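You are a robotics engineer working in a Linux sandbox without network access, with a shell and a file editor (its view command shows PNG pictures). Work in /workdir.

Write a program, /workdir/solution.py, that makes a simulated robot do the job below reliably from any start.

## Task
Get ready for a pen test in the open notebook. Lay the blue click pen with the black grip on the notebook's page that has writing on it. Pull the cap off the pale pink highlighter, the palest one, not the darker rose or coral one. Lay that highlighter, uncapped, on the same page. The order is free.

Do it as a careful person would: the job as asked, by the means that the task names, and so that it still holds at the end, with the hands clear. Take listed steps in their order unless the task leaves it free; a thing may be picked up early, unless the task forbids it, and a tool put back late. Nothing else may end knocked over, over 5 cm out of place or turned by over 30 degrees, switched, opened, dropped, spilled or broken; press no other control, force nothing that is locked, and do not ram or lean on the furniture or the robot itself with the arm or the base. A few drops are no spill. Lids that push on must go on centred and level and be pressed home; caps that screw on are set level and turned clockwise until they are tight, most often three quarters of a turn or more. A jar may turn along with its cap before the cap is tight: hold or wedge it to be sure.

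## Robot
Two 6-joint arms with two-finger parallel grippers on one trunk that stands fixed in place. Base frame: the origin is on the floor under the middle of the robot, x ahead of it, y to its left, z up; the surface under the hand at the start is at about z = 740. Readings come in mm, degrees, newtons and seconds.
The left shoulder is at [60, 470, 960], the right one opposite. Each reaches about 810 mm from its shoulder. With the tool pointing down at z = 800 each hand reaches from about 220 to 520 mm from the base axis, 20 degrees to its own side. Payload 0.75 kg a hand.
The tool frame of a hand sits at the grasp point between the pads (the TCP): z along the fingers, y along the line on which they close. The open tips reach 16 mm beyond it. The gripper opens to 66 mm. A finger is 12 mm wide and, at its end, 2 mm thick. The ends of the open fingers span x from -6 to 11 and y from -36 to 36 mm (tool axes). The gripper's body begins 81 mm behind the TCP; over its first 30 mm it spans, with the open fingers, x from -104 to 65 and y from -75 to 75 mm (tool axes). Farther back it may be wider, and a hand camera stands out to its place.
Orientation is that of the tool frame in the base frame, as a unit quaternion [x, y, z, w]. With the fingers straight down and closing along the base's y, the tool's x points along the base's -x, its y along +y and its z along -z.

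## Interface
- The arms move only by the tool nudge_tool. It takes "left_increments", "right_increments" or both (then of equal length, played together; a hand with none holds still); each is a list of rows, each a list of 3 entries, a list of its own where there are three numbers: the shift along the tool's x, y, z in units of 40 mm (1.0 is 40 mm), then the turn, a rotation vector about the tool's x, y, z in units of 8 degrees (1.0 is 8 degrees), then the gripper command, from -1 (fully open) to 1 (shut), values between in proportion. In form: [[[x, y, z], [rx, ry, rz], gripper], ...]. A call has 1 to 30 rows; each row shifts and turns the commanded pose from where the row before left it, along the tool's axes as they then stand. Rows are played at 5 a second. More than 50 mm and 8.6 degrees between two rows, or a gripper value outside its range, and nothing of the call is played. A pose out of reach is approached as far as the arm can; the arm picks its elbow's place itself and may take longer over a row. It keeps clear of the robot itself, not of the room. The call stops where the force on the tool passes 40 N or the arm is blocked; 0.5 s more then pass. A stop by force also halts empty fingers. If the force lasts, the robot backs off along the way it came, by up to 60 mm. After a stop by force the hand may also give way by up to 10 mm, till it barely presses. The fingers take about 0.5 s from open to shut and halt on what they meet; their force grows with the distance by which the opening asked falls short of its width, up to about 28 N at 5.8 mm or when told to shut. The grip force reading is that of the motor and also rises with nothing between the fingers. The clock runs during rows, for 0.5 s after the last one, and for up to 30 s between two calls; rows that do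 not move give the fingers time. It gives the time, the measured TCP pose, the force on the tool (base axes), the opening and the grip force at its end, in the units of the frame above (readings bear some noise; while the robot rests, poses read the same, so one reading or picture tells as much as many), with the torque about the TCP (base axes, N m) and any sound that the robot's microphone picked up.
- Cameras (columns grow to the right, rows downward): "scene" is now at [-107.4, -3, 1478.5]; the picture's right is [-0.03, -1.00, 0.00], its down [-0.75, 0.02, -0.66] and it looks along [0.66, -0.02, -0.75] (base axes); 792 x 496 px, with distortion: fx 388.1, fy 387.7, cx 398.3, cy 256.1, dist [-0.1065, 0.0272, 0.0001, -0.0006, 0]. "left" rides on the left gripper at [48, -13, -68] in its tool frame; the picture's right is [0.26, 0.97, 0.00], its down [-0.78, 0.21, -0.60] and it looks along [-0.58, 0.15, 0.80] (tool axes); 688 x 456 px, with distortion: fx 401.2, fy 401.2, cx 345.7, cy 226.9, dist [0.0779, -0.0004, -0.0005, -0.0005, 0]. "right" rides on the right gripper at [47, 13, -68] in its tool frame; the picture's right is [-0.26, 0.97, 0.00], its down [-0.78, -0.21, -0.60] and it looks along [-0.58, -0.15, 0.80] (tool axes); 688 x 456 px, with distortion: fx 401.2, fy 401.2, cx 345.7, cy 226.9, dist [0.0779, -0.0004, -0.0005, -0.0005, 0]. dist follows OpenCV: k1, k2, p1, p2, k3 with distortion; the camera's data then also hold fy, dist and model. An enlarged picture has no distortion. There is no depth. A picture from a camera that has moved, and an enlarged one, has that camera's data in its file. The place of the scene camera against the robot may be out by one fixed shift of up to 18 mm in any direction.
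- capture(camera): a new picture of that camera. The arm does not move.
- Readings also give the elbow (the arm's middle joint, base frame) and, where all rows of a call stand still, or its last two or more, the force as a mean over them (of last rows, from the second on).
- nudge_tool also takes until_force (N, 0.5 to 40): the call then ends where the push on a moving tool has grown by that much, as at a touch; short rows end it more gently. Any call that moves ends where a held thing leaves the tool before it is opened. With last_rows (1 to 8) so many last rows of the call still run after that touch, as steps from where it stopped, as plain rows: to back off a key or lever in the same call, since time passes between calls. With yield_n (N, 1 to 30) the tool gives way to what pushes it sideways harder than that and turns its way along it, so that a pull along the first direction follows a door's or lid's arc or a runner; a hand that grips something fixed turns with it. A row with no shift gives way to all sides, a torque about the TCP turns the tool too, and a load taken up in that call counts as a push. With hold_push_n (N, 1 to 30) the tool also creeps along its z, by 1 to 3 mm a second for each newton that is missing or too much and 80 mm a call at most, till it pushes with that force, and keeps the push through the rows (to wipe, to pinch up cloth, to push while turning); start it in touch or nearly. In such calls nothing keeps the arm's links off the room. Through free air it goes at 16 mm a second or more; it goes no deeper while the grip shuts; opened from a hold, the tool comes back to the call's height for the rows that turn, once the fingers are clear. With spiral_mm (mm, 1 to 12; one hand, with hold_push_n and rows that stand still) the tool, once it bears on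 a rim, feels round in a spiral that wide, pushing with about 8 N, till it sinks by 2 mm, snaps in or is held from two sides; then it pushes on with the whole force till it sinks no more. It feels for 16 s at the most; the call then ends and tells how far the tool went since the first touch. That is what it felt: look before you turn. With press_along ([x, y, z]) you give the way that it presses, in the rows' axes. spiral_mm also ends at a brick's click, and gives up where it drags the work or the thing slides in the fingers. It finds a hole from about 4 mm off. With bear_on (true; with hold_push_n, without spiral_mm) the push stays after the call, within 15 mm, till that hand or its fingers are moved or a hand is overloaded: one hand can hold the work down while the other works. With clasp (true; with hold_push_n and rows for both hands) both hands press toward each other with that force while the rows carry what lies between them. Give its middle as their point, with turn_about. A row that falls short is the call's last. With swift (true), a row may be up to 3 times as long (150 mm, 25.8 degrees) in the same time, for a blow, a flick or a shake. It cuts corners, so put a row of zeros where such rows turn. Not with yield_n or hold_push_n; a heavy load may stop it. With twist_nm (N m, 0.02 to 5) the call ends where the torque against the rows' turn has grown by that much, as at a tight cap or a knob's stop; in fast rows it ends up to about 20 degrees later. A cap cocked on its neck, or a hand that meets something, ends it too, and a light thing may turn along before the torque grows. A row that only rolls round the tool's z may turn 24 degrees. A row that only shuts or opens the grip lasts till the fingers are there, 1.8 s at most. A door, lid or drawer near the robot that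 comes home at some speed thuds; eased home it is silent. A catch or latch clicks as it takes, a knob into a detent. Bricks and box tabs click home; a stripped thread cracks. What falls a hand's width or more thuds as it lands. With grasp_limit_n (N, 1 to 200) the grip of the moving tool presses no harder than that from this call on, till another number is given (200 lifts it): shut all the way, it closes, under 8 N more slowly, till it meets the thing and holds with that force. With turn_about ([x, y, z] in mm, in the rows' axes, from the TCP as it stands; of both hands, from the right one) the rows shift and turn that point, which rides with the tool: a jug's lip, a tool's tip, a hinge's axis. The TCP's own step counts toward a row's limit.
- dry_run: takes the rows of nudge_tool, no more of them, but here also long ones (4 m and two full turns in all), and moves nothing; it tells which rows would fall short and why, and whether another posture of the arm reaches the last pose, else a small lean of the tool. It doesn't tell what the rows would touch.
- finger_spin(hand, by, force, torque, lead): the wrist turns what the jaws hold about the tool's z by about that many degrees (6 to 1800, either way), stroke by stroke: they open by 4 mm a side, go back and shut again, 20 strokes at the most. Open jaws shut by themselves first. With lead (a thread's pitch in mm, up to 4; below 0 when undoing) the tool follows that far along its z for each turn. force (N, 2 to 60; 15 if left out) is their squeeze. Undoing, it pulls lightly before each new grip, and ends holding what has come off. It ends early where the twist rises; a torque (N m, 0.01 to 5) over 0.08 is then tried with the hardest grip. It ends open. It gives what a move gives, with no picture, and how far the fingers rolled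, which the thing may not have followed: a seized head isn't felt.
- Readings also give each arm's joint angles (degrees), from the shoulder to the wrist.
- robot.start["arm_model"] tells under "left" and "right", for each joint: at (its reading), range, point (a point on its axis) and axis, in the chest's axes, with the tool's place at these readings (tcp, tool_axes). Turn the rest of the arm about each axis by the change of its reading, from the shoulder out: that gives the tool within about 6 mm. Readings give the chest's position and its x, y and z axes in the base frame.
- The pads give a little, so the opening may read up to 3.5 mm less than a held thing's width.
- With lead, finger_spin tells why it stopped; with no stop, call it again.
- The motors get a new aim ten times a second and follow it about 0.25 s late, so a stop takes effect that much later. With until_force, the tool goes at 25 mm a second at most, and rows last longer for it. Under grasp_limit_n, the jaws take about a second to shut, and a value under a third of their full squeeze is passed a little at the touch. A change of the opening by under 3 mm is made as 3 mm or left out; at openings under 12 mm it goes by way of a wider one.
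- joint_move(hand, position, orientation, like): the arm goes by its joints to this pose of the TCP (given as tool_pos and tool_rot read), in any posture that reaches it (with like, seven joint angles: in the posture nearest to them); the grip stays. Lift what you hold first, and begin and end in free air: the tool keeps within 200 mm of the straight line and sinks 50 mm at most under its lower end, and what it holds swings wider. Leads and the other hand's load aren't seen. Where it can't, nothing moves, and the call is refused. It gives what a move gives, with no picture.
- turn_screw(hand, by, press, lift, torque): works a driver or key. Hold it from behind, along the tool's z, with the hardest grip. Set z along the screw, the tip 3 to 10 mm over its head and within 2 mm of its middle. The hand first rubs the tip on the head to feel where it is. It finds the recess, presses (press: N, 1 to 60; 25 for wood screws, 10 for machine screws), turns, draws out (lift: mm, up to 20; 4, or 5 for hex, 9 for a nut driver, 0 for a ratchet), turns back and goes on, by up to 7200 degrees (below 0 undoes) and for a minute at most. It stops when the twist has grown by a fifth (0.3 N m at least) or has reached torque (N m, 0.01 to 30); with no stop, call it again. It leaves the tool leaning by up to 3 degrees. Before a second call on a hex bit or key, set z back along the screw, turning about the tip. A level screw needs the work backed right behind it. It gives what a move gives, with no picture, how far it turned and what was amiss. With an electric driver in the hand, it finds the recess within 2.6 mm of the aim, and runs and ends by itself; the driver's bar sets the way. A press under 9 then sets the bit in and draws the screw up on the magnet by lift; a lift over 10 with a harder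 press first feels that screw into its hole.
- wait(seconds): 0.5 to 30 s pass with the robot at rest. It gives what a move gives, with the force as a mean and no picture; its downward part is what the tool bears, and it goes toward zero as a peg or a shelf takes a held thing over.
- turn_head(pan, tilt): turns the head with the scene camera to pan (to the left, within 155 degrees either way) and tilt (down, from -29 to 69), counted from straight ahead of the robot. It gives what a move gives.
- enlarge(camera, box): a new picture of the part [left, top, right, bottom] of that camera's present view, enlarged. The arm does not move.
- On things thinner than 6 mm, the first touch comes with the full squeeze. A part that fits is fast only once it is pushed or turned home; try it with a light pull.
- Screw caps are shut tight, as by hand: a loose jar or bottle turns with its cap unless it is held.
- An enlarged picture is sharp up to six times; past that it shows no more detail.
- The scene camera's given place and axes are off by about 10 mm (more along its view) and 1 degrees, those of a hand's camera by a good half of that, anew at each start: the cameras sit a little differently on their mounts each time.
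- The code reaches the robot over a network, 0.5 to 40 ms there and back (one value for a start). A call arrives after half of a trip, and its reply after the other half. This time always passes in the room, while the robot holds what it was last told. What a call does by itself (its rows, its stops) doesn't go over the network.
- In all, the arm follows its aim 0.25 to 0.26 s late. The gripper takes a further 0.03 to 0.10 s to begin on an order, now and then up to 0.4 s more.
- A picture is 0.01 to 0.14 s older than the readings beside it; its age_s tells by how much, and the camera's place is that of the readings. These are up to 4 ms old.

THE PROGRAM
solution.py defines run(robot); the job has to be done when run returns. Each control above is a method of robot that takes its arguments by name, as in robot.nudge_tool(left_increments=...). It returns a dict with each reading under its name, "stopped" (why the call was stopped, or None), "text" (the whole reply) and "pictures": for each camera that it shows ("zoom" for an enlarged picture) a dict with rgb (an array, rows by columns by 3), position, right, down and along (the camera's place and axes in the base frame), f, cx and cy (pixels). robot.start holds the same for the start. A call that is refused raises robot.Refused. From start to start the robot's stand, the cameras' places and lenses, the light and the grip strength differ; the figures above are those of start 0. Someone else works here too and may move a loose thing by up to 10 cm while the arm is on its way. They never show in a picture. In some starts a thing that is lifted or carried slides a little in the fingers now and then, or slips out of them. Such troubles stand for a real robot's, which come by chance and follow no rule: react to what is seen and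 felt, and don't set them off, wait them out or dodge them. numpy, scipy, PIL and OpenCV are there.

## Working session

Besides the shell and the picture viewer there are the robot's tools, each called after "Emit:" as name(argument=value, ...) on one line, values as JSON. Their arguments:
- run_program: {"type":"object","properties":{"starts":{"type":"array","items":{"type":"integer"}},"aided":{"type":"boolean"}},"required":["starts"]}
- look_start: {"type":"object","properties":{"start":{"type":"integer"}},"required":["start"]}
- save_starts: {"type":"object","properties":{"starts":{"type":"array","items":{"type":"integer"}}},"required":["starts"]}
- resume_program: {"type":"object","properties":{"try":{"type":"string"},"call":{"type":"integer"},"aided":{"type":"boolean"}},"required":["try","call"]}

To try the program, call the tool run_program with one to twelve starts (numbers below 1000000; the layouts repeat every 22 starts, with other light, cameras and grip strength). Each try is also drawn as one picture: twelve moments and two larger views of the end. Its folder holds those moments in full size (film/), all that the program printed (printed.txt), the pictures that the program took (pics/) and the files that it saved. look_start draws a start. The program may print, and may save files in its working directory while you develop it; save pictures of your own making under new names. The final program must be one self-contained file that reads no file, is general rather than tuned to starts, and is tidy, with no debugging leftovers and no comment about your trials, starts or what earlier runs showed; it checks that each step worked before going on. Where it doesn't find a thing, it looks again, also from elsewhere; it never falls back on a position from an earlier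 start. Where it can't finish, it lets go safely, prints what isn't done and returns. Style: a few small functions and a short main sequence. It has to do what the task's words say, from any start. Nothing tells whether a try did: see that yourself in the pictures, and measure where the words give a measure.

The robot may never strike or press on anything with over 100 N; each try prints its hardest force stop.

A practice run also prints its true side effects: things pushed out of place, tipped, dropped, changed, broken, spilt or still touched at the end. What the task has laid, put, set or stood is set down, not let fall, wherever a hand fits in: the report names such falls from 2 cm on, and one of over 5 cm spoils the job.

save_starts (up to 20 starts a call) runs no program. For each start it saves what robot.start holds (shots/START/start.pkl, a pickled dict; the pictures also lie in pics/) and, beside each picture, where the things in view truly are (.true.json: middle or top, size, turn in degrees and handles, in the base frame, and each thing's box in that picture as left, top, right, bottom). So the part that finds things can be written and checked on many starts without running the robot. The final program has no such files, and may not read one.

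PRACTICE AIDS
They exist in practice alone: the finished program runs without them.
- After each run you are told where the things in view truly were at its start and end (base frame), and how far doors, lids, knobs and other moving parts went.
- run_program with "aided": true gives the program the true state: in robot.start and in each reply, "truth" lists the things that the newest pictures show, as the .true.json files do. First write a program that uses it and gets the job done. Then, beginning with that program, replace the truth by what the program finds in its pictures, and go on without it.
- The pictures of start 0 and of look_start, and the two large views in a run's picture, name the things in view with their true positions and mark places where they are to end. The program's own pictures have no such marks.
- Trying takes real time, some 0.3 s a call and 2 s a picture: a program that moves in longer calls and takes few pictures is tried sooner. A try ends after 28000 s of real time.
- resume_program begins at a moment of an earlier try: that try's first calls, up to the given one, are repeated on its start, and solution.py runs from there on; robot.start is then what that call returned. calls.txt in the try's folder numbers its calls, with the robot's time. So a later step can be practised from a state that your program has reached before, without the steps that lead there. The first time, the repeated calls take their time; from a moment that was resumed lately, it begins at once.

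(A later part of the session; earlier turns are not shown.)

Emit:
run_program(starts=[3,4,5,7,8,9])

```text
start 3: the program ran to its end; ended at 206 s after 181 calls; force stops 0; side effects: none; picture: runs/011_start3/film.png
truly, at the start (base frame, mm): blue wave pen middle [365.0, 1.0, 745.0], turned -90.0 degrees; notebook's left page top [554.0, -50.0, 753.0], turned -81.0 degrees; pale pink highlighter middle [408.0, 100.0, 745.0], turned -90.0 degrees; pale pink highlighter cap middle [351.0, 100.0, 745.0], turned -90.0 degrees; blue wave pen clip middle [409.0, 6.0, 747.0], turned to -0.0 degrees (shut 0.0, open 12.0); blue wave pen button middle [434.0, 0.0, 744.0], slid to -0.0 (shut 0.0, open 5.0); raised right page middle [605.0, -177.0, 786.0], its own corners [[493.0, -133.0, 753.0], [514.0, -258.0, 802.0], [716.0, -227.0, 802.0], [698.0, -101.0, 753.0]], 96% lying open; coral felt pen cap middle [545.0, 105.0, 746.0], turned -87.0 degrees; rose highlighter cap middle [541.0, 86.0, 746.0], turned -83.0 degrees; white postcard middle [550.0, 300.0, 740.0], turned -84.0 degrees; red felt pen cap middle [577.0, -386.0, 861.0], turned 78.0 degrees; brown felt pen cap middle [588.0, -377.0, 861.0], turned -12.0 degrees; notebook cover middle [606.0, -193.0, 742.0], turned to 180.0 degrees (shut 0.0, open 180.0); blossom notebook middle [584.0, -46.0, 747.0], turned -81.0 degrees; brown gel pen middle [580.0, 63.0, 745.0], turned -81.0 degrees; coral felt pen middle [601.0, 108.0, 745.0], turned -87.0 degrees
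truly, at the end (base frame, mm): blue wave pen middle [555.0, -25.0, 758.0], turned -77.0 degrees; notebook's left page top [552.0, -48.0, 753.0], turned -81.0 degrees; pale pink highlighter middle [575.0, -64.0, 759.0], turned 108.0 degrees; pale pink highlighter cap middle [339.0, 91.0, 745.0], turned -177.0 degrees; white postcard middle [550.0, 300.0, 740.0], turned -84.0 degrees; red felt pen cap middle [577.0, -386.0, 861.0], turned 78.0 degrees; brown felt pen cap middle [588.0, -377.0, 861.0], turned -12.0 degrees; blossom pen pouch middle [580.0, -410.0, 800.0]; coral felt pen cap middle [545.0, 105.0, 746.0], turned -87.0 degrees; raised right page middle [603.0, -175.0, 786.0], its own corners [[491.0, -130.0, 753.0], [511.0, -256.0, 801.0], [713.0, -225.0, 801.0], [696.0, -99.0, 753.0]], 96% lying open; rose highlighter cap middle [541.0, 86.0, 746.0], turned -83.0 degrees; pink postcard middle [540.0, 480.0, 740.0], turned -95.0 degrees; notebook cover middle [603.0, -191.0, 742.0], turned to 180.0 degrees (shut 0.0, open 180.0); brown gel pen tip middle [521.0, 54.0, 746.0], slid to -0.0 (shut 0.0, open 4.0); coral felt pen middle [601.0, 108.0, 745.0], turned -87.0 degrees; brown gel pen middle [580.0, 63.0, 745.0], turned -81.0 degrees
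truly, parts that move: blue wave pen clip turns from 0 (shut) to 12 (open) degrees: -0 at the start, -0 to -0 on the way, -0 at the end; blue wave pen button slides from 0 (shut) to 5 (open) mm: -0 at the start, -0 to -0 on the way, -0 at the end; notebook cover turns from 0 (shut) to 180 (open) degrees: 180 at the start, 180 to 180 on the way, 180 at the end; brown gel pen tip slides from 0 (shut) to 4 (open) mm: -0 at the start, -0 to -0 on the way, -0 at the end; brown gel pen clip turns from 0 (shut) to 12 (open) degrees: -0 at the start, -0 to -0 on the way, -0 at the end; brown gel pen button slides from 0 (shut) to 5 (open) mm: -0 at the start, -0 to -0 on the way, -0 at the end; clear gel pen button slides from 0 (shut) to 5 (open) mm: -0 at the start, -0 to -0 on the way, -0 at the end
lay the highlighter on the page: left hand: out of reach
Not done: uncap the highlighter and lay it on the page

start 4: the program ran to its end; ended at 177 s after 158 calls; force stops 0; side effects: none; picture: runs/011_start4/film.png
truly, at the start (base frame, mm): blue wave pen middle [314.0, -49.0, 745.0], turned -90.0 degrees; notebook's left page top [504.0, -100.0, 753.0], turned -81.0 degrees; pale pink highlighter middle [358.0, 50.0, 745.0], turned -90.0 degrees; coral felt pen cap middle [495.0, 55.0, 746.0], turned -87.0 degrees; pale pink highlighter cap middle [301.0, 50.0, 745.0], turned -90.0 degrees; raised right page middle [555.0, -227.0, 786.0], its own corners [[443.0, -183.0, 753.0], [464.0, -308.0, 802.0], [666.0, -277.0, 802.0], [648.0, -151.0, 753.0]], 96% lying open; rose highlighter cap middle [491.0, 36.0, 746.0], turned -83.0 degrees; blue wave pen clip middle [359.0, -43.0, 747.0], turned to -0.0 degrees (shut 0.0, open 12.0); white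 postcard middle [500.0, 250.0, 740.0], turned -84.0 degrees; coral felt pen middle [551.0, 58.0, 745.0], turned -87.0 degrees; blossom notebook middle [534.0, -96.0, 747.0], turned -81.0 degrees; rose highlighter middle [547.0, 43.0, 745.0], turned -83.0 degrees; brown gel pen middle [530.0, 13.0, 745.0], turned -81.0 degrees; notebook cover middle [556.0, -243.0, 742.0], turned to 180.0 degrees (shut 0.0, open 180.0); brown gel pen clip middle [566.0, 15.0, 748.0], turned to -0.0 degrees (shut 0.0, open 12.0); brown felt pen cap middle [538.0, -427.0, 861.0], turned -12.0 degrees
truly, at the end (base frame, mm): blue wave pen middle [509.0, -80.0, 758.0], turned -72.0 degrees; notebook's left page top [503.0, -102.0, 753.0], turned -81.0 degrees; pale pink highlighter middle [528.0, -125.0, 759.0], turned 108.0 degrees; white postcard middle [500.0, 250.0, 740.0], turned -84.0 degrees; pale pink highlighter cap middle [294.0, 73.0, 745.0], turned 177.0 degrees; pink postcard middle [490.0, 430.0, 740.0], turned -95.0 degrees; raised right page middle [554.0, -228.0, 786.0], its own corners [[442.0, -185.0, 753.0], [464.0, -310.0, 801.0], [666.0, -278.0, 801.0], [647.0, -152.0, 753.0]], 96% lying open; notebook cover middle [556.0, -245.0, 742.0], turned to 180.0 degrees (shut 0.0, open 180.0); blossom pen pouch middle [530.0, -460.0, 800.0]; blossom notebook middle [533.0, -97.0, 747.0], turned -81.0 degrees; coral felt pen cap middle [495.0, 55.0, 746.0], turned -87.0 degrees; rose highlighter cap middle [491.0, 36.0, 746.0], turned -83.0 degrees; lilac puffy sticker middle [465.0, 558.0, 741.0], turned -90.0 degrees; blue wave pen clip middle [550.0, -61.0, 757.0], turned to -0.0 degrees (shut 0.0, open 12.0); brown gel pen tip middle [471.0, 4.0, 746.0], slid to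 -0.0 (shut 0.0, open 4.0); coral felt pen middle [551.0, 58.0, 745.0], turned -87.0 degrees
truly, parts that move: blue wave pen clip turns from 0 (shut) to 12 (open) degrees: -0 at the start, -0 to 0.3 on the way, -0 at the end; notebook cover turns from 0 (shut) to 180 (open) degrees: 180 at the start, 180 to 180 on the way, 180 at the end; brown gel pen clip turns from 0 (shut) to 12 (open) degrees: -0 at the start, -0 to -0 on the way, -0 at the end; clear gel pen button slides from 0 (shut) to 5 (open) mm: -0 at the start, -0 to -0 on the way, -0 at the end; blue wave pen button slides from 0 (shut) to 5 (open) mm: -0 at the start, -0 to -0 on the way, -0 at the end; brown gel pen tip slides from 0 (shut) to 4 (open) mm: -0 at the start, -0 to -0 on the way, -0 at the end; brown gel pen button slides from 0 (shut) to 5 (open) mm: -0 at the start, -0 to -0 on the way, -0 at the end
Done.

start 5: the program ran to its end; ended at 159 s after 151 calls; force stops 0; side effects: none; picture: runs/011_start5/film.png
truly, at the start (base frame, mm): blue wave pen middle [315.0, 1.0, 745.0], turned -90.0 degrees; notebook's left page top [504.0, -50.0, 753.0], turned -81.0 degrees; pale pink highlighter middle [358.0, 100.0, 745.0], turned -90.0 degrees; raised right page middle [555.0, -177.0, 786.0], its own corners [[443.0, -133.0, 753.0], [464.0, -258.0, 802.0], [666.0, -227.0, 802.0], [648.0, -101.0, 753.0]], 96% lying open; pale pink highlighter cap middle [301.0, 100.0, 745.0], turned -90.0 degrees; blue wave pen clip middle [359.0, 7.0, 747.0], turned to -0.0 degrees (shut 0.0, open 12.0); brown felt pen cap middle [538.0, -377.0, 861.0], turned -12.0 degrees; red felt pen cap middle [527.0, -386.0, 861.0], turned 78.0 degrees; notebook cover middle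 [556.0, -193.0, 742.0], turned to 180.0 degrees (shut 0.0, open 180.0); blossom notebook middle [534.0, -46.0, 747.0], turned -81.0 degrees; coral felt pen cap middle [495.0, 105.0, 746.0], turned -87.0 degrees; rose highlighter cap middle [491.0, 86.0, 746.0], turned -83.0 degrees; white postcard middle [500.0, 300.0, 740.0], turned -84.0 degrees; pink gel pen button middle [509.0, -422.0, 872.0], slid to -0.0 (shut 0.0, open 5.0); blue felt pen cap middle [518.0, -436.0, 861.0], turned 79.0 degrees; clear gel pen button middle [547.0, -425.0, 870.0], slid to -0.0 (shut 0.0, open 5.0)
truly, at the end (base frame, mm): blue wave pen middle [508.0, -34.0, 758.0], turned -81.0 degrees; notebook's left page top [503.0, -55.0, 753.0], turned -80.0 degrees; pale pink highlighter middle [541.0, -79.0, 759.0], turned 101.0 degrees; white postcard middle [500.0, 300.0, 740.0], turned -84.0 degrees; pale pink highlighter cap middle [338.0, 72.0, 745.0], turned -180.0 degrees; blossom pen pouch middle [530.0, -410.0, 800.0]; raised right page middle [556.0, -181.0, 786.0], its own corners [[443.0, -139.0, 753.0], [467.0, -264.0, 801.0], [668.0, -230.0, 801.0], [648.0, -104.0, 753.0]], 96% lying open; coral felt pen cap middle [495.0, 105.0, 746.0], turned -87.0 degrees; notebook cover middle [557.0, -197.0, 742.0], turned to 180.0 degrees (shut 0.0, open 180.0); rose highlighter cap middle [491.0, 86.0, 746.0], turned -83.0 degrees; pink postcard middle [490.0, 480.0, 740.0], turned -95.0 degrees; brown gel pen tip middle [471.0, 54.0, 746.0], slid to -0.0 (shut 0.0, open 4.0); coral felt pen middle [551.0, 108.0, 745.0], turned -87.0 degrees; rose highlighter middle [547.0, 93.0, 745.0], turned -83.0 degrees; brown gel pen middle [530.0, 63.0, 745.0], turned -81.0 degrees; blossom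 notebook middle [533.0, -50.0, 747.0], turned -80.0 degrees
truly, parts that move: blue wave pen clip turns from 0 (shut) to 12 (open) degrees: -0 at the start, -0 to -0 on the way, -0 at the end; notebook cover turns from 0 (shut) to 180 (open) degrees: 180 at the start, 180 to 180 on the way, 180 at the end; pink gel pen button slides from 0 (shut) to 5 (open) mm: -0 at the start, -0 to -0 on the way, -0 at the end; clear gel pen button slides from 0 (shut) to 5 (open) mm: -0 at the start, -0 to -0 on the way, -0 at the end; black ballpoint pen button slides from 0 (shut) to 5 (open) mm: -0 at the start, -0 to -0 on the way, -0 at the end; white and orange pen button slides from 0 (shut) to 5 (open) mm: -0 at the start, -0 to -0 on the way, -0 at the end; brown gel pen tip slides from 0 (shut) to 4 (open) mm: -0 at the start, -0 to -0 on the way, -0 at the end; blue wave pen button slides from 0 (shut) to 5 (open) mm: -0 at the start, -0 to -0 on the way, -0 at the end
Done.

start 7: the program ran to its end; ended at 154 s after 143 calls; force stops 0; side effects: none; picture: runs/011_start7/film.png
truly, at the start (base frame, mm): blue wave pen middle [314.0, -49.0, 745.0], turned -90.0 degrees; notebook's left page top [504.0, -100.0, 753.0], turned -81.0 degrees; pale pink highlighter middle [358.0, 50.0, 745.0], turned -90.0 degrees; coral felt pen cap middle [495.0, 55.0, 746.0], turned -87.0 degrees; rose highlighter cap middle [491.0, 36.0, 746.0], turned -83.0 degrees; pale pink highlighter cap middle [301.0, 50.0, 745.0], turned -90.0 degrees; brown gel pen tip middle [471.0, 4.0, 746.0], slid to -0.0 (shut 0.0, open 4.0); raised right page middle [555.0, -227.0, 786.0], its own corners [[443.0, -183.0, 753.0], [464.0, -308.0, 802.0], [666.0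, -277.0, 802.0], [648.0, -151.0, 753.0]], 96% lying open; blue wave pen clip middle [359.0, -43.0, 747.0], turned to -0.0 degrees (shut 0.0, open 12.0); white postcard middle [500.0, 250.0, 740.0], turned -84.0 degrees; brown gel pen middle [530.0, 13.0, 745.0], turned -81.0 degrees; coral felt pen middle [551.0, 58.0, 745.0], turned -87.0 degrees; rose highlighter middle [547.0, 43.0, 745.0], turned -83.0 degrees; brown gel pen clip middle [566.0, 15.0, 748.0], turned to -0.0 degrees (shut 0.0, open 12.0); blossom notebook middle [534.0, -96.0, 747.0], turned -81.0 degrees; notebook cover middle [556.0, -243.0, 742.0], turned to 180.0 degrees (shut 0.0, open 180.0)
truly, at the end (base frame, mm): blue wave pen middle [516.0, -78.0, 758.0], turned -74.0 degrees; notebook's left page top [503.0, -100.0, 753.0], turned -81.0 degrees; pale pink highlighter middle [532.0, -120.0, 759.0], turned 106.0 degrees; white postcard middle [500.0, 250.0, 740.0], turned -84.0 degrees; pale pink highlighter cap middle [344.0, 55.0, 745.0], turned 180.0 degrees; pink postcard middle [490.0, 430.0, 740.0], turned -95.0 degrees; raised right page middle [554.0, -227.0, 786.0], its own corners [[442.0, -183.0, 753.0], [463.0, -308.0, 801.0], [665.0, -277.0, 801.0], [647.0, -150.0, 753.0]], 95% lying open; notebook cover middle [555.0, -243.0, 742.0], turned to 180.0 degrees (shut 0.0, open 180.0); blossom pen pouch middle [530.0, -460.0, 800.0]; coral felt pen cap middle [495.0, 55.0, 746.0], turned -87.0 degrees; blossom notebook middle [533.0, -95.0, 747.0], turned -81.0 degrees; rose highlighter cap middle [491.0, 36.0, 746.0], turned -83.0 degrees; lilac puffy sticker middle [465.0, 558.0, 741.0], turned -90.0 degrees; brown gel pen tip middle [471.0, 4.0, 746.0], slid to -0.0 (shut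 0.0, open 4.0); blue wave pen clip middle [557.0, -60.0, 757.0], turned to -0.0 degrees (shut 0.0, open 12.0); coral felt pen middle [551.0, 58.0, 745.0], turned -87.0 degrees
truly, parts that move: brown gel pen tip slides from 0 (shut) to 4 (open) mm: -0 at the start, -0 to -0 on the way, -0 at the end; blue wave pen clip turns from 0 (shut) to 12 (open) degrees: -0 at the start, -0 to -0 on the way, -0 at the end; brown gel pen clip turns from 0 (shut) to 12 (open) degrees: -0 at the start, -0 to -0 on the way, -0 at the end; notebook cover turns from 0 (shut) to 180 (open) degrees: 180 at the start, 180 to 180 on the way, 180 at the end; blue wave pen button slides from 0 (shut) to 5 (open) mm: -0 at the start, -0 to -0 on the way, -0 at the end; brown gel pen button slides from 0 (shut) to 5 (open) mm: -0 at the start, -0 to -0 on the way, -0 at the end
Done.

start 8: the program ran to its end; ended at 171 s after 159 calls; force stops 0; side effects: none; picture: runs/011_start8/film.png
truly, at the start (base frame, mm): blue wave pen middle [315.0, 1.0, 745.0], turned -90.0 degrees; notebook's left page top [504.0, -50.0, 753.0], turned -81.0 degrees; pale pink highlighter middle [358.0, 100.0, 745.0], turned -90.0 degrees; raised right page middle [555.0, -177.0, 786.0], its own corners [[443.0, -133.0, 753.0], [464.0, -258.0, 802.0], [666.0, -227.0, 802.0], [648.0, -101.0, 753.0]], 96% lying open; blue wave pen clip middle [359.0, 7.0, 747.0], turned to -0.0 degrees (shut 0.0, open 12.0); blossom notebook middle [534.0, -46.0, 747.0], turned -81.0 degrees; notebook cover middle [556.0, -193.0, 742.0], turned to 180.0 degrees (shut 0.0, open 180.0); brown gel pen tip middle [471.0, 54.0, 746.0], slid to -0.0 (shut 0.0, open 4.0); coral felt pen cap middle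 [495.0, 105.0, 746.0], turned -87.0 degrees; brown felt pen cap middle [538.0, -377.0, 861.0], turned -12.0 degrees; pale pink highlighter cap middle [301.0, 100.0, 745.0], turned -90.0 degrees; red felt pen cap middle [527.0, -386.0, 861.0], turned 78.0 degrees; rose highlighter cap middle [491.0, 86.0, 746.0], turned -83.0 degrees; white postcard middle [500.0, 300.0, 740.0], turned -84.0 degrees; brown gel pen middle [530.0, 63.0, 745.0], turned -81.0 degrees; coral felt pen middle [551.0, 108.0, 745.0], turned -87.0 degrees
truly, at the end (base frame, mm): blue wave pen middle [523.0, -34.0, 758.0], turned -82.0 degrees; notebook's left page top [500.0, -59.0, 753.0], turned -81.0 degrees; pale pink highlighter middle [559.0, -82.0, 759.0], turned 100.0 degrees; pale pink highlighter cap middle [343.0, 103.0, 745.0], turned -179.0 degrees; white postcard middle [500.0, 300.0, 740.0], turned -84.0 degrees; blossom pen pouch middle [530.0, -410.0, 800.0]; raised right page middle [552.0, -186.0, 786.0], its own corners [[439.0, -142.0, 753.0], [461.0, -267.0, 801.0], [663.0, -235.0, 801.0], [645.0, -109.0, 753.0]], 96% lying open; coral felt pen cap middle [495.0, 105.0, 746.0], turned -87.0 degrees; notebook cover middle [553.0, -202.0, 742.0], turned to 180.0 degrees (shut 0.0, open 180.0); pink postcard middle [490.0, 480.0, 740.0], turned -95.0 degrees; rose highlighter cap middle [491.0, 86.0, 746.0], turned -83.0 degrees; brown gel pen tip middle [471.0, 54.0, 746.0], slid to -0.0 (shut 0.0, open 4.0); coral felt pen middle [551.0, 108.0, 745.0], turned -87.0 degrees; rose highlighter middle [547.0, 93.0, 745.0], turned -83.0 degrees; brown gel pen middle [530.0, 63.0, 745.0], turned -81.0 degrees; blossom notebook middle [530.0, -54.0, 747.0], turned -81.0 degrees
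truly, parts that move: blue wave pen clip turns from 0 (shut) to 12 (open) degrees: -0 at the start, -0 to -0 on the way, -0 at the end; notebook cover turns from 0 (shut) to 180 (open) degrees: 180 at the start, 180 to 180 on the way, 180 at the end; brown gel pen tip slides from 0 (shut) to 4 (open) mm: -0 at the start, -0 to -0 on the way, -0 at the end; blue wave pen button slides from 0 (shut) to 5 (open) mm: -0 at the start, -0 to -0 on the way, -0 at the end; brown gel pen clip turns from 0 (shut) to 12 (open) degrees: -0 at the start, -0 to -0 on the way, -0 at the end; brown gel pen button slides from 0 (shut) to 5 (open) mm: -0 at the start, -0 to -0 on the way, -0 at the end; binding strip turns from 20 (shut) to 179 (open) degrees: 54.6 at the start, 54.6 to 54.6 on the way, 54.6 at the end
Done.

start 9: the program ran to its end; ended at 387 s after 310 calls; force stops 0; side effects: none; picture: runs/011_start9/film.png
truly, at the start (base frame, mm): blue wave pen middle [314.0, -49.0, 745.0], turned -90.0 degrees; notebook's left page top [504.0, -100.0, 753.0], turned -81.0 degrees; pale pink highlighter middle [358.0, 50.0, 745.0], turned -90.0 degrees; blue wave pen button middle [384.0, -50.0, 744.0], slid to -0.0 (shut 0.0, open 5.0); blue wave pen clip middle [359.0, -43.0, 747.0], turned to -0.0 degrees (shut 0.0, open 12.0); pale pink highlighter cap middle [301.0, 50.0, 745.0], turned -90.0 degrees; raised right page middle [555.0, -227.0, 786.0], its own corners [[443.0, -183.0, 753.0], [464.0, -308.0, 802.0], [666.0, -277.0, 802.0], [648.0, -151.0, 753.0]], 96% lying open; blossom notebook middle [534.0, -96.0, 747.0], turned -81.0 degrees; coral felt pen cap middle [495.0, 55.0, 746.0], turned -87.0 degrees; rose highlighter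 cap middle [491.0, 36.0, 746.0], turned -83.0 degrees; brown gel pen tip middle [471.0, 4.0, 746.0], slid to -0.0 (shut 0.0, open 4.0); notebook cover middle [556.0, -243.0, 742.0], turned to 180.0 degrees (shut 0.0, open 180.0); brown gel pen middle [530.0, 13.0, 745.0], turned -81.0 degrees; rose highlighter middle [547.0, 43.0, 745.0], turned -83.0 degrees; coral felt pen middle [551.0, 58.0, 745.0], turned -87.0 degrees; brown felt pen cap middle [538.0, -427.0, 861.0], turned -12.0 degrees
truly, at the end (base frame, mm): blue wave pen middle [517.0, -85.0, 758.0], turned -75.0 degrees; notebook's left page top [502.0, -98.0, 753.0], turned -81.0 degrees; pale pink highlighter middle [539.0, -105.0, 759.0], turned -65.0 degrees; white postcard middle [500.0, 250.0, 740.0], turned -84.0 degrees; pale pink highlighter cap middle [289.0, 69.0, 745.0], turned 175.0 degrees; pink postcard middle [490.0, 430.0, 740.0], turned -95.0 degrees; raised right page middle [553.0, -225.0, 785.0], its own corners [[441.0, -180.0, 753.0], [462.0, -306.0, 800.0], [664.0, -275.0, 800.0], [646.0, -148.0, 753.0]], 96% lying open; notebook cover middle [554.0, -241.0, 742.0], turned to 180.0 degrees (shut 0.0, open 180.0); blossom pen pouch middle [530.0, -460.0, 800.0]; coral felt pen cap middle [495.0, 55.0, 746.0], turned -87.0 degrees; blossom notebook middle [532.0, -93.0, 747.0], turned -81.0 degrees; rose highlighter cap middle [491.0, 36.0, 746.0], turned -83.0 degrees; lilac puffy sticker middle [465.0, 558.0, 741.0], turned -90.0 degrees; brown gel pen tip middle [471.0, 4.0, 746.0], slid to -0.0 (shut 0.0, open 4.0); blue wave pen clip middle [558.0, -67.0, 757.0], turned to -0.0 degrees (shut 0.0, open 12.0); coral felt pen middle [551.0, 58.0, 745.0], turned -87.0 degrees
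truly, parts that move: blue wave pen button slides from 0 (shut) to 5 (open) mm: -0 at the start, -0 to -0 on the way, -0 at the end; blue wave pen clip turns from 0 (shut) to 12 (open) degrees: -0 at the start, -0 to -0 on the way, -0 at the end; brown gel pen tip slides from 0 (shut) to 4 (open) mm: -0 at the start, -0 to -0 on the way, -0 at the end; notebook cover turns from 0 (shut) to 180 (open) degrees: 180 at the start, 180 to 180 on the way, 180 at the end; brown gel pen clip turns from 0 (shut) to 12 (open) degrees: -0 at the start, -0 to -0 on the way, -0 at the end; clear gel pen button slides from 0 (shut) to 5 (open) mm: -0 at the start, -0 to -0 on the way, -0 at the end; brown gel pen button slides from 0 (shut) to 5 (open) mm: -0 at the start, -0 to -0 on the way, -0 at the end; binding strip turns from 20 (shut) to 179 (open) degrees: 54.4 at the start, 54.4 to 54.4 on the way, 54.4 at the end
lay the highlighter on the page: the two cameras disagree about the highlighter
lay the highlighter on the page: the highlighter is not where it was seen
lay the highlighter on the page: the highlighter is not where it was seen
lay the highlighter on the page: the highlighter is not where it was seen
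lay the highlighter on the page: the highlighter is not where it was seen
lay the highlighter on the page: the right hand missed the highlighter
Done.
```

```bash
cd /workdir && cat dev/main.py
```

```text
"""Lay the blue pen and the uncapped pale pink highlighter on the notebook's written page.

Lengths are in mm and angles in degrees; a spot is an (x, y) in the base frame, a height is counted from the desk.
"""
from collections import Counter, namedtuple
from contextlib import suppress

import cv2
import numpy as np
from scipy.spatial.transform import Rotation

DESK = 740.0                        # z of the desk top, until a hand has felt it
PAGE_HEIGHT = 13.0
PAGE_HALF = np.array([106.0, 75.0])  # along and across the page
RADIUS = 5.0                        # of the pen and of the highlighter
PEN_LENGTH = 138.0
PEN_MIDDLE = 12.0                   # from where its grip meets its barrel
CAPPED_LENGTH = 134.0               # the highlighter is longer than this only with its cap on
END_GRIP = 19.0                     # how far from the highlighter's ends the hands hold it to pull
PEN_PLACE = np.array([-20.0, 19.0])  # along and across from the middle of the page
HIGHLIGHTER_PLACE = np.array([-14.0, -26.0])

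TIP = np.array([7.0, 0.0, 16.0])    # the lowest corner of the leaning fingers, in the tool frame
WIDE, NARROW, SHUT = 66.0, 30.0, 0.0
LEAN = 35.0                         # gains reach, and keeps two hands apart on one highlighter
CARRY = 44.0
NEAR_LIMIT = 286.0                  # the least x at which a leaning hand clears the robot's body
WRIST_REACH = 565.0
POINTING_DOWN = np.diag([-1.0, 1.0, -1.0])

Find = namedtuple("Find", "score spot yaw")
Rod = namedtuple("Rod", "name middle yaw length height")  # yaw points away from the writing end
Desk = namedtuple("Desk", "page pen highlighter clearing")


class Setback(Exception):
    """A step went wrong: let go safely, look again and decide anew."""


def heading(yaw):
    return np.array([np.cos(np.radians(yaw)), np.sin(np.radians(yaw))])


def bearing(offset):
    return np.degrees(np.arctan2(offset[1], offset[0]))


def axes(yaw):
    """Rows: the direction of yaw and the one to its left."""
    return np.array([heading(yaw), heading(yaw + 90)])


def wrap(angle, period=360.0):
    return (angle + period / 2) % period - period / 2


# ---------------------------------------------------------------- pictures

def project(picture, points):
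    """Pixels at which a picture shows points of the base frame."""
    local = (points - picture["position"]) @ np.array([picture["right"], picture["down"], picture["along"]]).T
    x, y = (np.clip(local[..., i] / np.maximum(local[..., 2], 1e-3), -1.6, 1.6) for i in (0, 1))
    k1, k2, p1, p2, k3 = picture.get("dist", np.zeros(5))
    r = x * x + y * y
    stretch = 1 + r * (k1 + r * (k2 + r * k3))
    u = x * stretch + 2 * p1 * x * y + p2 * (r + 2 * x * x)
    v = y * stretch + 2 * p2 * x * y + p1 * (r + 2 * y * y)
    return np.stack([picture["cx"] + picture["f"] * u, picture["cy"] + picture.get("fy", picture["f"]) * v], -1)


def log_colours(picture, points):
    """Logarithms of red, green and blue at a grid of points; what the picture doesn't show is black."""
    smooth = cv2.GaussianBlur(picture["rgb"].astype(np.float32), (0, 0), 0.8)
    return np.log(cv2.remap(smooth, project(picture, points).astype(np.float32), None, cv2.INTER_LINEAR) + 8)


def level_grid(spot, yaw, z, along, across):
    """A grid of points at z: one row for each step along yaw from spot, one column for each step to its left."""
    xy = spot + np.dstack(np.meshgrid(along, across, indexing="ij")) @ axes(yaw)
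    return np.dstack([xy, np.full(xy.shape[:2], z)])


def patch(image, along, across):
    """For each pixel, the mean over a rectangle that is given relative to it."""
    mean = cv2.blur(image, (across[1] - across[0] + 1, along[1] - along[0] + 1), anchor=(0, 0))
    return np.roll(mean, (-along[0], -across[0]), (0, 1))


def ramp(value, zero, one):
    return np.clip((value - zero) / (one - zero), 0, 1)


def ridge(image):
    """By how much a strip as wide as a pen stands out above both its sides."""
    sides = np.maximum(patch(image, (-1, 1), (8, 11)), patch(image, (-1, 1), (-11, -8)))
    return patch(image, (-1, 1), (-2, 2)) - sides


def pen_junction(red, green, blue):
    """Scores the place where a black grip ends and a blue barrel begins."""
    barrel = ramp(ridge(blue - red), 0.1, 0.3) * ramp(blue - red, 0.27, 0.45) * ramp(blue, 3.9, 4.4)
    grip = ramp(ridge(-np.maximum(red, blue)), 0.15, 0.5) * (1 - barrel)
    both = patch(barrel, (1, 40), (-3, 3)) * (0.6 + 0.4 * patch(grip, (-42, -1), (-2, 2)))
    return both - patch(barrel, (-20, -2), (-5, 5))


def highlighter_end(red, green, blue):
    """Scores the end of a rod that is longer than a loose cap and pale pink: neither rose, nor coral, nor blue."""
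    on_desk = ramp(ridge(blue), 0.2, 0.45)
    on_paper = ramp(ridge(red - green), 0.05, 0.13) * ramp(blue - red, -0.4, -0.25)
    pale = ramp(patch(2 * red + blue - 3 * green, (-8, 8), (-2, 2)), 0.95, 0.7)
    strip = np.maximum(on_desk, on_paper) * pale * ramp(red - green, -0.2, -0.05)
    both = patch(strip, (0, 24), (-3, 3)) * patch(strip, (45, 80), (-3, 3))
    return np.sqrt(np.maximum(both, 0)) - patch(strip, (-15, -1), (-3, 3))


def written_page(red, green, blue):
    """Scores the middle of a page with ink on it: paper with three free edges and the facing page to its right."""
    paper = ramp(blue - red, -0.45, -0.25) * ramp(blue, 4.0, 4.4)
    ink = ramp(cv2.morphologyEx(green, cv2.MORPH_BLACKHAT, np.ones((7, 7))), 0.08, 0.2)
    edges = (patch(paper, (97, 105), (-60, 70)) - patch(paper, (107, 115), (-60, 70))
             + patch(paper, (-100, 100), (70, 78)) - patch(paper, (-100, 100), (80, 88))
             + patch(paper, (-114, -106), (-60, 70)) - patch(paper, (-136, -128), (-60, 70))) / 3
    written = ramp(patch(ink, (-92, 92), (-60, 62)), 0.0, 0.005)
    return patch(paper, (-100, 100), (-90, 70)) * (0.3 + 0.7 * edges) * written


def bare_desk(red, green, blue):
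    """Scores the middle of a clearing for the highlighter and the two hands on it."""
    return patch(ramp(blue - red, -0.25, -0.4), (-100, 100), (-50, 50))


TEMPLATES = {"pen": pen_junction, "highlighter": highlighter_end}


def best_match(picture, template, z, spot, reach, yaws):
    """Where within reach of spot, and at which of the yaws, a template fits the view from above best."""
    half = int(reach) + 140
    steps = np.arange(-half, half + 1.0)
    view = log_colours(picture, level_grid(spot, 0.0, z, steps, steps))
    distance = np.hypot(*np.meshgrid(steps, steps)) / reach
    penalty = np.where(distance > 1, np.inf, 0.02 * distance).astype(np.float32)
    finds = []
    for yaw in yaws:
        turn = cv2.getRotationMatrix2D((half, half), -yaw, 1.0)
        turned = cv2.warpAffine(view, turn, view.shape[:2], borderValue=np.log([8.0] * 3))
        score = template(*cv2.split(turned)) - penalty
        row, column = np.unravel_index(score.argmax(), score.shape)
        finds.append(Find(score[row, column], spot + steps[[row, column]] @ axes(yaw), yaw))
    return max(finds, key=lambda find: find.score)


def match_near(picture, template, z, spot, yaw, reach, turn=6, least=0.6):
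    """The best match close to a guess, or None if it scores under least."""
    find = best_match(picture, template, z, spot, reach, yaw + np.arange(-turn, turn + 0.5))
    return find if find.score > least else None


def over_page(page, spot, margin=0.0):
    return page is not None and (np.abs(axes(page.yaw) @ (spot - page.spot)) < PAGE_HALF - margin).all()


def find_page(picture, centre):
    rough = best_match(picture, written_page, DESK + PAGE_HEIGHT, centre, 300.0, np.arange(0.0, 360.0, 6.0))
    return match_near(picture, written_page, DESK + PAGE_HEIGHT, rough.spot, rough.yaw, 12.0)


def find_rod(name, picture, centre, page):
    """The pen or the highlighter, on the desk or on the page; None if the picture doesn't show it."""
    template = TEMPLATES[name]
    rough = best_match(picture, template, DESK + RADIUS, centre, 330.0, np.arange(0.0, 360.0, 6.0))
    inner = rough.spot + (0.0 if name == "pen" else 60.0) * heading(rough.yaw)
    height = PAGE_HEIGHT if over_page(page, inner) else 0.0
    z = DESK + height + RADIUS
    first = match_near(picture, template, z, rough.spot, rough.yaw, 25.0, least=0.7 if name == "pen" else 0.6)
    if not first:
        return None
    if name == "pen":
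        return Rod(name, first.spot + PEN_MIDDLE * heading(first.yaw), first.yaw, PEN_LENGTH, height)
    second = match_near(picture, template, z, first.spot + 130 * heading(first.yaw), first.yaw + 180, 35.0)
    if not second:
        return None
    # A darker band is printed round the barrel near its rear end.
    nib, rear = sorted((first, second), key=lambda end: -log_colours(
        picture, level_grid(end.spot, end.yaw, z, np.arange(28.0, 42.0), np.arange(-2.0, 3.0)))[..., 1].mean())
    span = rear.spot - nib.spot
    unseen = 7.0 if height else 0.0  # the grey end plugs don't stand out against paper
    return Rod(name, nib.spot + span / 2, bearing(span), np.linalg.norm(span) + unseen, height)


def camera_error(picture, position, rotation):
    """How far a hand camera sits from its given place (tool axes), from where it sees the open fingertips."""
    corners = []
    for side in (-1, 1):
        x, y = np.meshgrid(np.arange(-14, 24, 0.25), side * np.arange(14, 62, 0.25))
        points = np.dstack([x, y, np.full_like(x, TIP[2])])
        light = log_colours(picture, position + points @ rotation.T).max(2)
        dark = cv2.morphologyEx(np.uint8(light < np.percentile(light, 70) - 0.55), cv2.MORPH_OPEN, np.ones((3, 3)))
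        labels = cv2.connectedComponents(dark)[1]
        finger = labels == np.bincount(labels[x < 0], dark[x < 0]).argmax()
        corners.append(points.reshape(-1, 3)[np.where(finger, x - 0.8 * side * y, -np.inf).argmax()])
    given = rotation.T @ (picture["position"] - position)
    scale = (corners[1][1] - corners[0][1]) / WIDE
    error = TIP - (np.mean(corners, 0) - given) / scale - given
    return error if abs(corners[1][0] - corners[0][0]) < 4 and np.linalg.norm(error) < 22 else None


# ---------------------------------------------------------------- the robot

class Arm:
    """One arm. A pose is [x, y, z, yaw, lean] of the fingertips, which lean forward along yaw."""

    def __init__(self, robot, name):
        self.robot, self.name = robot, name
        self.side = 1 if name == "left" else -1
        self.shoulder = np.array([60.0, 470.0 * self.side])
        self.reading = robot.start
        self.take_bearings()
        self.opening = WIDE
        self.desk = DESK
        self.camera_error = np.zeros(3)

    def read(self, key):
        return np.array(self.reading[f"{self.name}_{key}"])

    def frame(self):
        return self.read("tool_pos"), Rotation.from_quat(self.read("tool_rot")).as_matrix()

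    def pose(self):
        position, rotation = self.frame()
        yaw, _, pitch = Rotation.from_matrix(rotation @ POINTING_DOWN).as_euler("ZXY", degrees=True)
        return np.r_[position + rotation @ TIP, self.facing(yaw, 360.0), -pitch]

    def take_bearings(self):
        """Counts further moves from where the hand is read to be."""
        self.aim, self.command = self.pose(), self.frame()

    def push(self):
        return self.read("contact_force")[2]

    def facing(self, yaw, period=180.0):
        """The yaw at which this hand lies along a line, with the wrist on its own side."""
        return wrap(yaw + 50.0 * self.side, period) - 50.0 * self.side

    def reaches(self, spot, yaw):
        wrist = spot - 120.0 * heading(self.facing(yaw))
        return np.linalg.norm(wrist - self.shoulder) < WRIST_REACH

    def holds(self):
        return self.opening == SHUT and 5.0 < self.read("grip_width") < 15.0

    def frame_for(self, pose):
        """The tool frame of a pose; it leans less where the hand would come into line with the forearm."""
        out = pose[:2] - self.shoulder
        lean = min(pose[4], np.linalg.norm(out) / 13.0 - 8.5 + (wrap(pose[3] - bearing(out)) / 10.0) ** 2)
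        rotation = Rotation.from_euler("ZY", [pose[3], -lean], degrees=True).as_matrix() @ POINTING_DOWN
        return pose[:3] - rotation @ TIP, rotation

    def rows_to(self, goal, opening, count):
        """Rows for nudge_tool; the goal becomes the new aim."""
        frames = [self.command] + [self.frame_for(pose) for pose in np.linspace(self.aim, goal, count + 1)[1:]]
        grips = 1.0 - 2.0 * np.linspace(self.opening, opening, count + 1)[1:] / WIDE
        self.aim, self.command, self.opening = goal, frames[-1], opening
        return [[(r0.T @ (p1 - p0) / 40.0).tolist(),
                 (Rotation.from_matrix(r0.T @ r1).as_rotvec(degrees=True) / 8.0).tolist(), float(grip)]
                for (p0, r0), (p1, r1), grip in zip(frames, frames[1:], grips)]

    def note(self, reading):
        """Takes in the reply to a move; returns what kept the arm from finishing it, if anything."""
        self.reading = reading
        trouble = reading["stopped"] or ("out of reach" if "out of reach" in reading["text"] else None)
        if trouble:
            self.take_bearings()
        return trouble

    def move(self, goal, opening=None, step=30.0, count=1):
        opening = self.opening if opening is None else opening
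        change, held = goal - self.aim, self.holds()
        count = int(min(30, np.ceil(max(count, np.linalg.norm(change[:3]) / step, np.hypot(*change[3:]) / 4.5))))
        rows = self.rows_to(goal, opening, count)
        trouble = self.note(self.robot.nudge_tool(**{f"{self.name}_increments": rows}))
        if held and opening == SHUT and not self.holds():
            trouble = "it lost what it held"
        if trouble:
            raise Setback(f"{self.name} hand: {trouble}")

    def shift(self, x=0.0, y=0.0, z=0.0, **options):
        self.move(self.aim + [x, y, z, 0, 0], **options)

    def go(self, spot, height, yaw, lean=LEAN, **options):
        self.move(np.r_[spot, self.desk + height, yaw, lean], **options)

    def touch_down(self, spot, height):
        """Lowers the fingertips at spot till they bear on something, and eases off; returns the desk's z as felt."""
        level, friction = self.desk + height, [7.0]
        for _ in range(3):
            if np.linalg.norm(spot - self.pose()[:2]) > 2.0:
                self.shift(*(spot - self.pose()[:2]))
        while True:
            before = self.pose()[2]
            self.shift(*(spot - self.pose()[:2]) * (0.5 if before > level + 7.0 else 0.0), -2.5)
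            felt = self.pose()[2]
            if before - felt > 1.2:
                friction.append(self.push())
            elif self.push() > max(7.0, np.median(friction)) + 4.0:
                break
            if self.aim[2] < level - 50.0:
                raise Setback(f"{self.name} hand: it felt nothing under the fingers")
        for _ in range(8):
            if self.push() > 4.0:
                self.shift(z=3.0)
        return felt - height

    def park(self):
        """Goes up and aside with open fingers, and ends sinking, so that joint friction is as in a descent."""
        for _ in range(3):
            with suppress(Setback):
                self.shift(z=max(0.0, self.desk + 100.0 - self.aim[2]), step=15.0)
                self.go([300.0, 290.0 * self.side], 150.0, 0.0, 0.0, opening=WIDE)
                self.shift(z=-25.0, step=15.0)
                return self.take_bearings()

    def recover(self):
        """Sets down what the hand holds, and parks."""
        with suppress(Setback):
            if self.holds():
                self.touch_down(self.pose()[:2], 0.0)
        with suppress(Setback):
            self.shift(opening=max(NARROW, self.opening), count=6)
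        self.park()

    def picture(self):
        picture = self.robot.capture(camera=self.name)["pictures"][self.name]
        return {**picture, "position": picture["position"] + self.frame()[1] @ self.camera_error}

    def calibrate_camera(self):
        """Finds the hand camera's true place, over another background if the fingertips don't show well."""
        for _ in range(4):
            error = camera_error(self.picture(), *self.frame())
            if error is not None:
                self.camera_error = error
                break
            with suppress(Setback):
                self.shift(-10.0, -40.0 * self.side)


class Head:
    """The scene camera; its error against the right hand is learnt whenever that hand takes something."""

    def __init__(self, robot, arms):
        self.robot, self.arms = robot, arms
        self.error = np.zeros(2)

    def views(self):
        """Pictures of the desk with the spots they centre on: ahead, to both sides, then from both hands."""
        for pan in (0, 22, -22):
            self.robot.turn_head(pan=pan, tilt=52)
            whole = self.robot.capture(camera="scene")["pictures"]["scene"]
            centre = 455.0 * heading(pan)
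            corners = project(whole, level_grid(centre, pan, DESK, [-275.0, 275.0], [-260.0, 260.0]))
            corners = np.clip(corners.reshape(-1, 2), 0, whole["rgb"].shape[1::-1])
            box = [int(value) for value in (*corners.min(0), *corners.max(0))]
            zoom = self.robot.enlarge(camera="scene", box=box)["pictures"]["zoom"]
            yield {**zoom, "position": zoom["position"] + np.r_[self.error, 0.0]}, centre
        for arm in self.arms:
            yield arm.picture(), arm.aim[:2]

    def survey(self):
        page = pen = highlighter = clearing = None
        for picture, centre in self.views():
            clearing = clearing or best_match(picture, bare_desk, DESK, np.array([335.0, -15.0]), 35.0, [-90.0])
            page = page or find_page(picture, centre)
            pen = pen or find_rod("pen", picture, centre, page)
            highlighter = highlighter or find_rod("highlighter", picture, centre, page)
            if page and pen and highlighter:
                break
        return Desk(page, pen, highlighter, clearing.spot)


# ---------------------------------------------------------------- handling

def look_at(arm, rod, close):
    """Measures a rod anew with the hand camera, from behind the end or mark that faces the wrist."""
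    yaw = arm.aim[3] + wrap(rod.yaw - arm.aim[3], 180.0) if close else arm.facing(rod.yaw)
    lead, mark_yaw = (PEN_MIDDLE, rod.yaw) if rod.name == "pen" else (rod.length / 2, yaw)
    mark = rod.middle - lead * heading(mark_yaw)
    spot = mark - (25.0 if close else 70.0) * heading(yaw)
    if close:
        spot[0] = max(spot[0], NEAR_LIMIT + np.clip(mark[0] + 12.0 - NEAR_LIMIT, 0.0, 14.0))
        arm.go(spot, rod.height + 21.0, yaw, step=15.0)
    else:
        # Near the robot the hand stands more upright, or the robot's body would block its camera.
        spot[0] = max(spot[0], NEAR_LIMIT - 30.0)
        arm.go(spot, rod.height + 70.0, yaw, LEAN * ramp(spot[0], NEAR_LIMIT - 30.0, NEAR_LIMIT + 14.0))
    seen = match_near(arm.picture(), TEMPLATES[rod.name], arm.desk + rod.height + RADIUS, mark, mark_yaw,
                      *((28.0, 8) if close else (60.0, 14)), least=0.4)
    if not seen:
        raise Setback(f"the {rod.name} is not where it was seen")
    # From this low a viewpoint, a mark on the rod's top seems to lie a little beyond its true place.
    middle = seen.spot - 4.0 * heading(yaw) + lead * heading(seen.yaw)
    return rod._replace(middle=middle, yaw=rod.yaw + seen.yaw - mark_yaw)


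def grip(arm, rod, lead):
    """Shuts the fingers on a rod, about lead behind its middle; returns the rod as measured and the true lead."""
    for _ in range(3):
        guess, rod = rod, look_at(arm, rod, close=True)
        if np.linalg.norm(rod.middle - guess.middle) < 10.0:
            break
    yaw = arm.aim[3] + wrap(rod.yaw - arm.aim[3], 180.0)
    if heading(yaw)[0] > 0.3:
        lead = min(lead, (rod.middle[0] - NEAR_LIMIT) / heading(yaw)[0])
    spot = rod.middle - lead * heading(yaw)
    arm.go(spot, rod.height + 21.0, yaw, opening=NARROW, step=10.0, count=3)
    arm.desk = np.clip(arm.touch_down(spot, rod.height), DESK - 8.0, DESK + 8.0)
    arm.shift(opening=SHUT, count=4)
    if not arm.holds():
        raise Setback(f"the {arm.name} hand missed the {rod.name}")
    return rod, (rod.middle - arm.pose()[:2]) @ heading(yaw)


def carry(arm, lead, middle, yaw, height):
    """Brings the held rod's middle to a spot and sets it down there, still holding it."""
    spot = middle - lead * heading(yaw)
    arm.shift(z=arm.desk + CARRY + 10.0 - arm.aim[2], step=10.0)
    arm.go(spot, CARRY, yaw, step=15.0)
    arm.go(spot, height + 23.0, yaw, step=10.0)
    arm.touch_down(spot, height)


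def release(arm):
    arm.shift(opening=NARROW, count=6)
    arm.park()


def lay_on_page(right, lead, page, place):
    carry(right, lead, page.spot + place @ axes(page.yaw), right.facing(page.yaw) + 6.0, PAGE_HEIGHT)
    release(right)


def move_to_page(head, left, right, desk, rod, place):
    """The right hand lays a rod on the page; one out of its reach is first brought to the clearing by the left."""
    if not right.reaches(rod.middle, rod.yaw):
        _, lead = grip(left, look_at(left, rod, close=False), 0.0)
        carry(left, lead, desk.clearing, -90.0, 0.0)
        return release(left)
    seen = look_at(right, rod, close=False)
    if np.linalg.norm(seen.middle - rod.middle) > 20.0:
        # Either the rod has been moved or the scene camera is off: a new survey tells which.
        right.park()
        desk = head.survey()
        rod = getattr(desk, rod.name)
        if not rod or not desk.page or np.linalg.norm(seen.middle - rod.middle) > 60.0:
            raise Setback(f"the two cameras disagree about the {seen.name}")
        seen = look_at(right, seen, close=False)
    seen, lead = grip(right, seen, 0.0)
    error = seen.middle - rod.middle
    head.error += error
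    lay_on_page(right, lead, desk.page._replace(spot=desk.page.spot + error), place)


def move_both(arms, shifts, count):
    rows = {f"{arm.name}_increments": arm.rows_to(arm.aim + [*shift, 0, 0], SHUT, count)
            for arm, shift in zip(arms, shifts)}
    reading = arms[0].robot.nudge_tool(**rows)
    for arm in arms:
        arm.note(reading)
    if not all(arm.holds() for arm in arms):
        raise Setback("the highlighter slipped out of a hand")


def pull_apart(left, right):
    """Two hands that have parted by more than the cap's depth, and both still hold, have pulled it off."""
    def gap():
        return np.linalg.norm(left.pose()[:2] - right.pose()[:2])

    move_both((left, right), [(0.0, 0.0, 20.0)] * 2, 3)
    before = gap()
    for _ in range(8):
        move_both((left, right), [(*-15.0 * heading(arm.aim[3]), 0.0) for arm in (left, right)], 5)
        if gap() > before + 65.0:
            return
    raise Setback("the cap did not come off")


def uncap(left, right, desk):
    """Turns the highlighter crosswise, pulls its cap off with both hands, and lays down cap and highlighter."""
    rod = desk.highlighter
    wanted = rod.length / 2 - END_GRIP
    if not left.reaches(rod.middle - wanted * heading(left.facing(rod.yaw)), rod.yaw):
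        _, lead = grip(right, look_at(right, rod, close=False), 0.0)
        carry(right, lead, desk.clearing, 90.0, 0.0)
        return release(right)
    rod, lead = grip(left, look_at(left, rod, close=False), wanted)
    left_has_cap = abs(wrap(rod.yaw - left.aim[3])) < 90.0
    carry(left, lead, desk.clearing, -90.0, 0.0)
    if lead < wanted - 9.0:
        return release(left)  # its end was too near the robot to be gripped; from here it can be
    rod = rod._replace(middle=desk.clearing, yaw=-90.0, height=0.0)
    _, lead = grip(right, look_at(right, rod, close=False), wanted)
    pull_apart(left, right)
    left.touch_down(left.pose()[:2], 0.0)
    release(left)
    if left_has_cap:
        lay_on_page(right, lead - 7.0, desk.page, HIGHLIGHTER_PLACE)
    else:
        right.touch_down(right.pose()[:2], 0.0)
        release(right)


# ---------------------------------------------------------------- the job

def lies_on(page, rod):
    if not rod or not over_page(page, rod.middle, 25.0):
        return False
    return all(over_page(page, rod.middle + end * rod.length / 2 * heading(rod.yaw), -3.0) for end in (-1, 1))


def open_steps(head, left, right, desk):
    """What the survey shows to be still undone, each with the action for it (None where a thing wasn't found)."""
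    page, pen, highlighter, _ = desk
    steps = {}
    if not lies_on(page, pen):
        steps["lay the pen on the page"] = page and pen and (
            lambda: move_to_page(head, left, right, desk, pen, PEN_PLACE))
    if not highlighter or highlighter.length > CAPPED_LENGTH:
        steps["uncap the highlighter and lay it on the page"] = page and highlighter and (
            lambda: uncap(left, right, desk))
    elif not lies_on(page, highlighter):
        steps["lay the highlighter on the page"] = page and (
            lambda: move_to_page(head, left, right, desk, highlighter, HIGHLIGHTER_PLACE))
    return steps


def run(robot):
    arms = left, right = Arm(robot, "left"), Arm(robot, "right")
    head = Head(robot, arms)
    for arm in arms:
        arm.park()
        arm.calibrate_camera()
    tries = Counter()
    while True:
        steps = open_steps(head, left, right, head.survey())
        step = next((name for name, action in steps.items() if action and tries[name] < 6), None)
        if not step:
            break
        tries[step] += 1
        try:
            steps[step]()
        except Setback as setback:
            print(f"{step}: {setback}")
            for arm in arms:
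                arm.recover()
    print("Not done: " + "; ".join(steps) if steps else "Done.")
```

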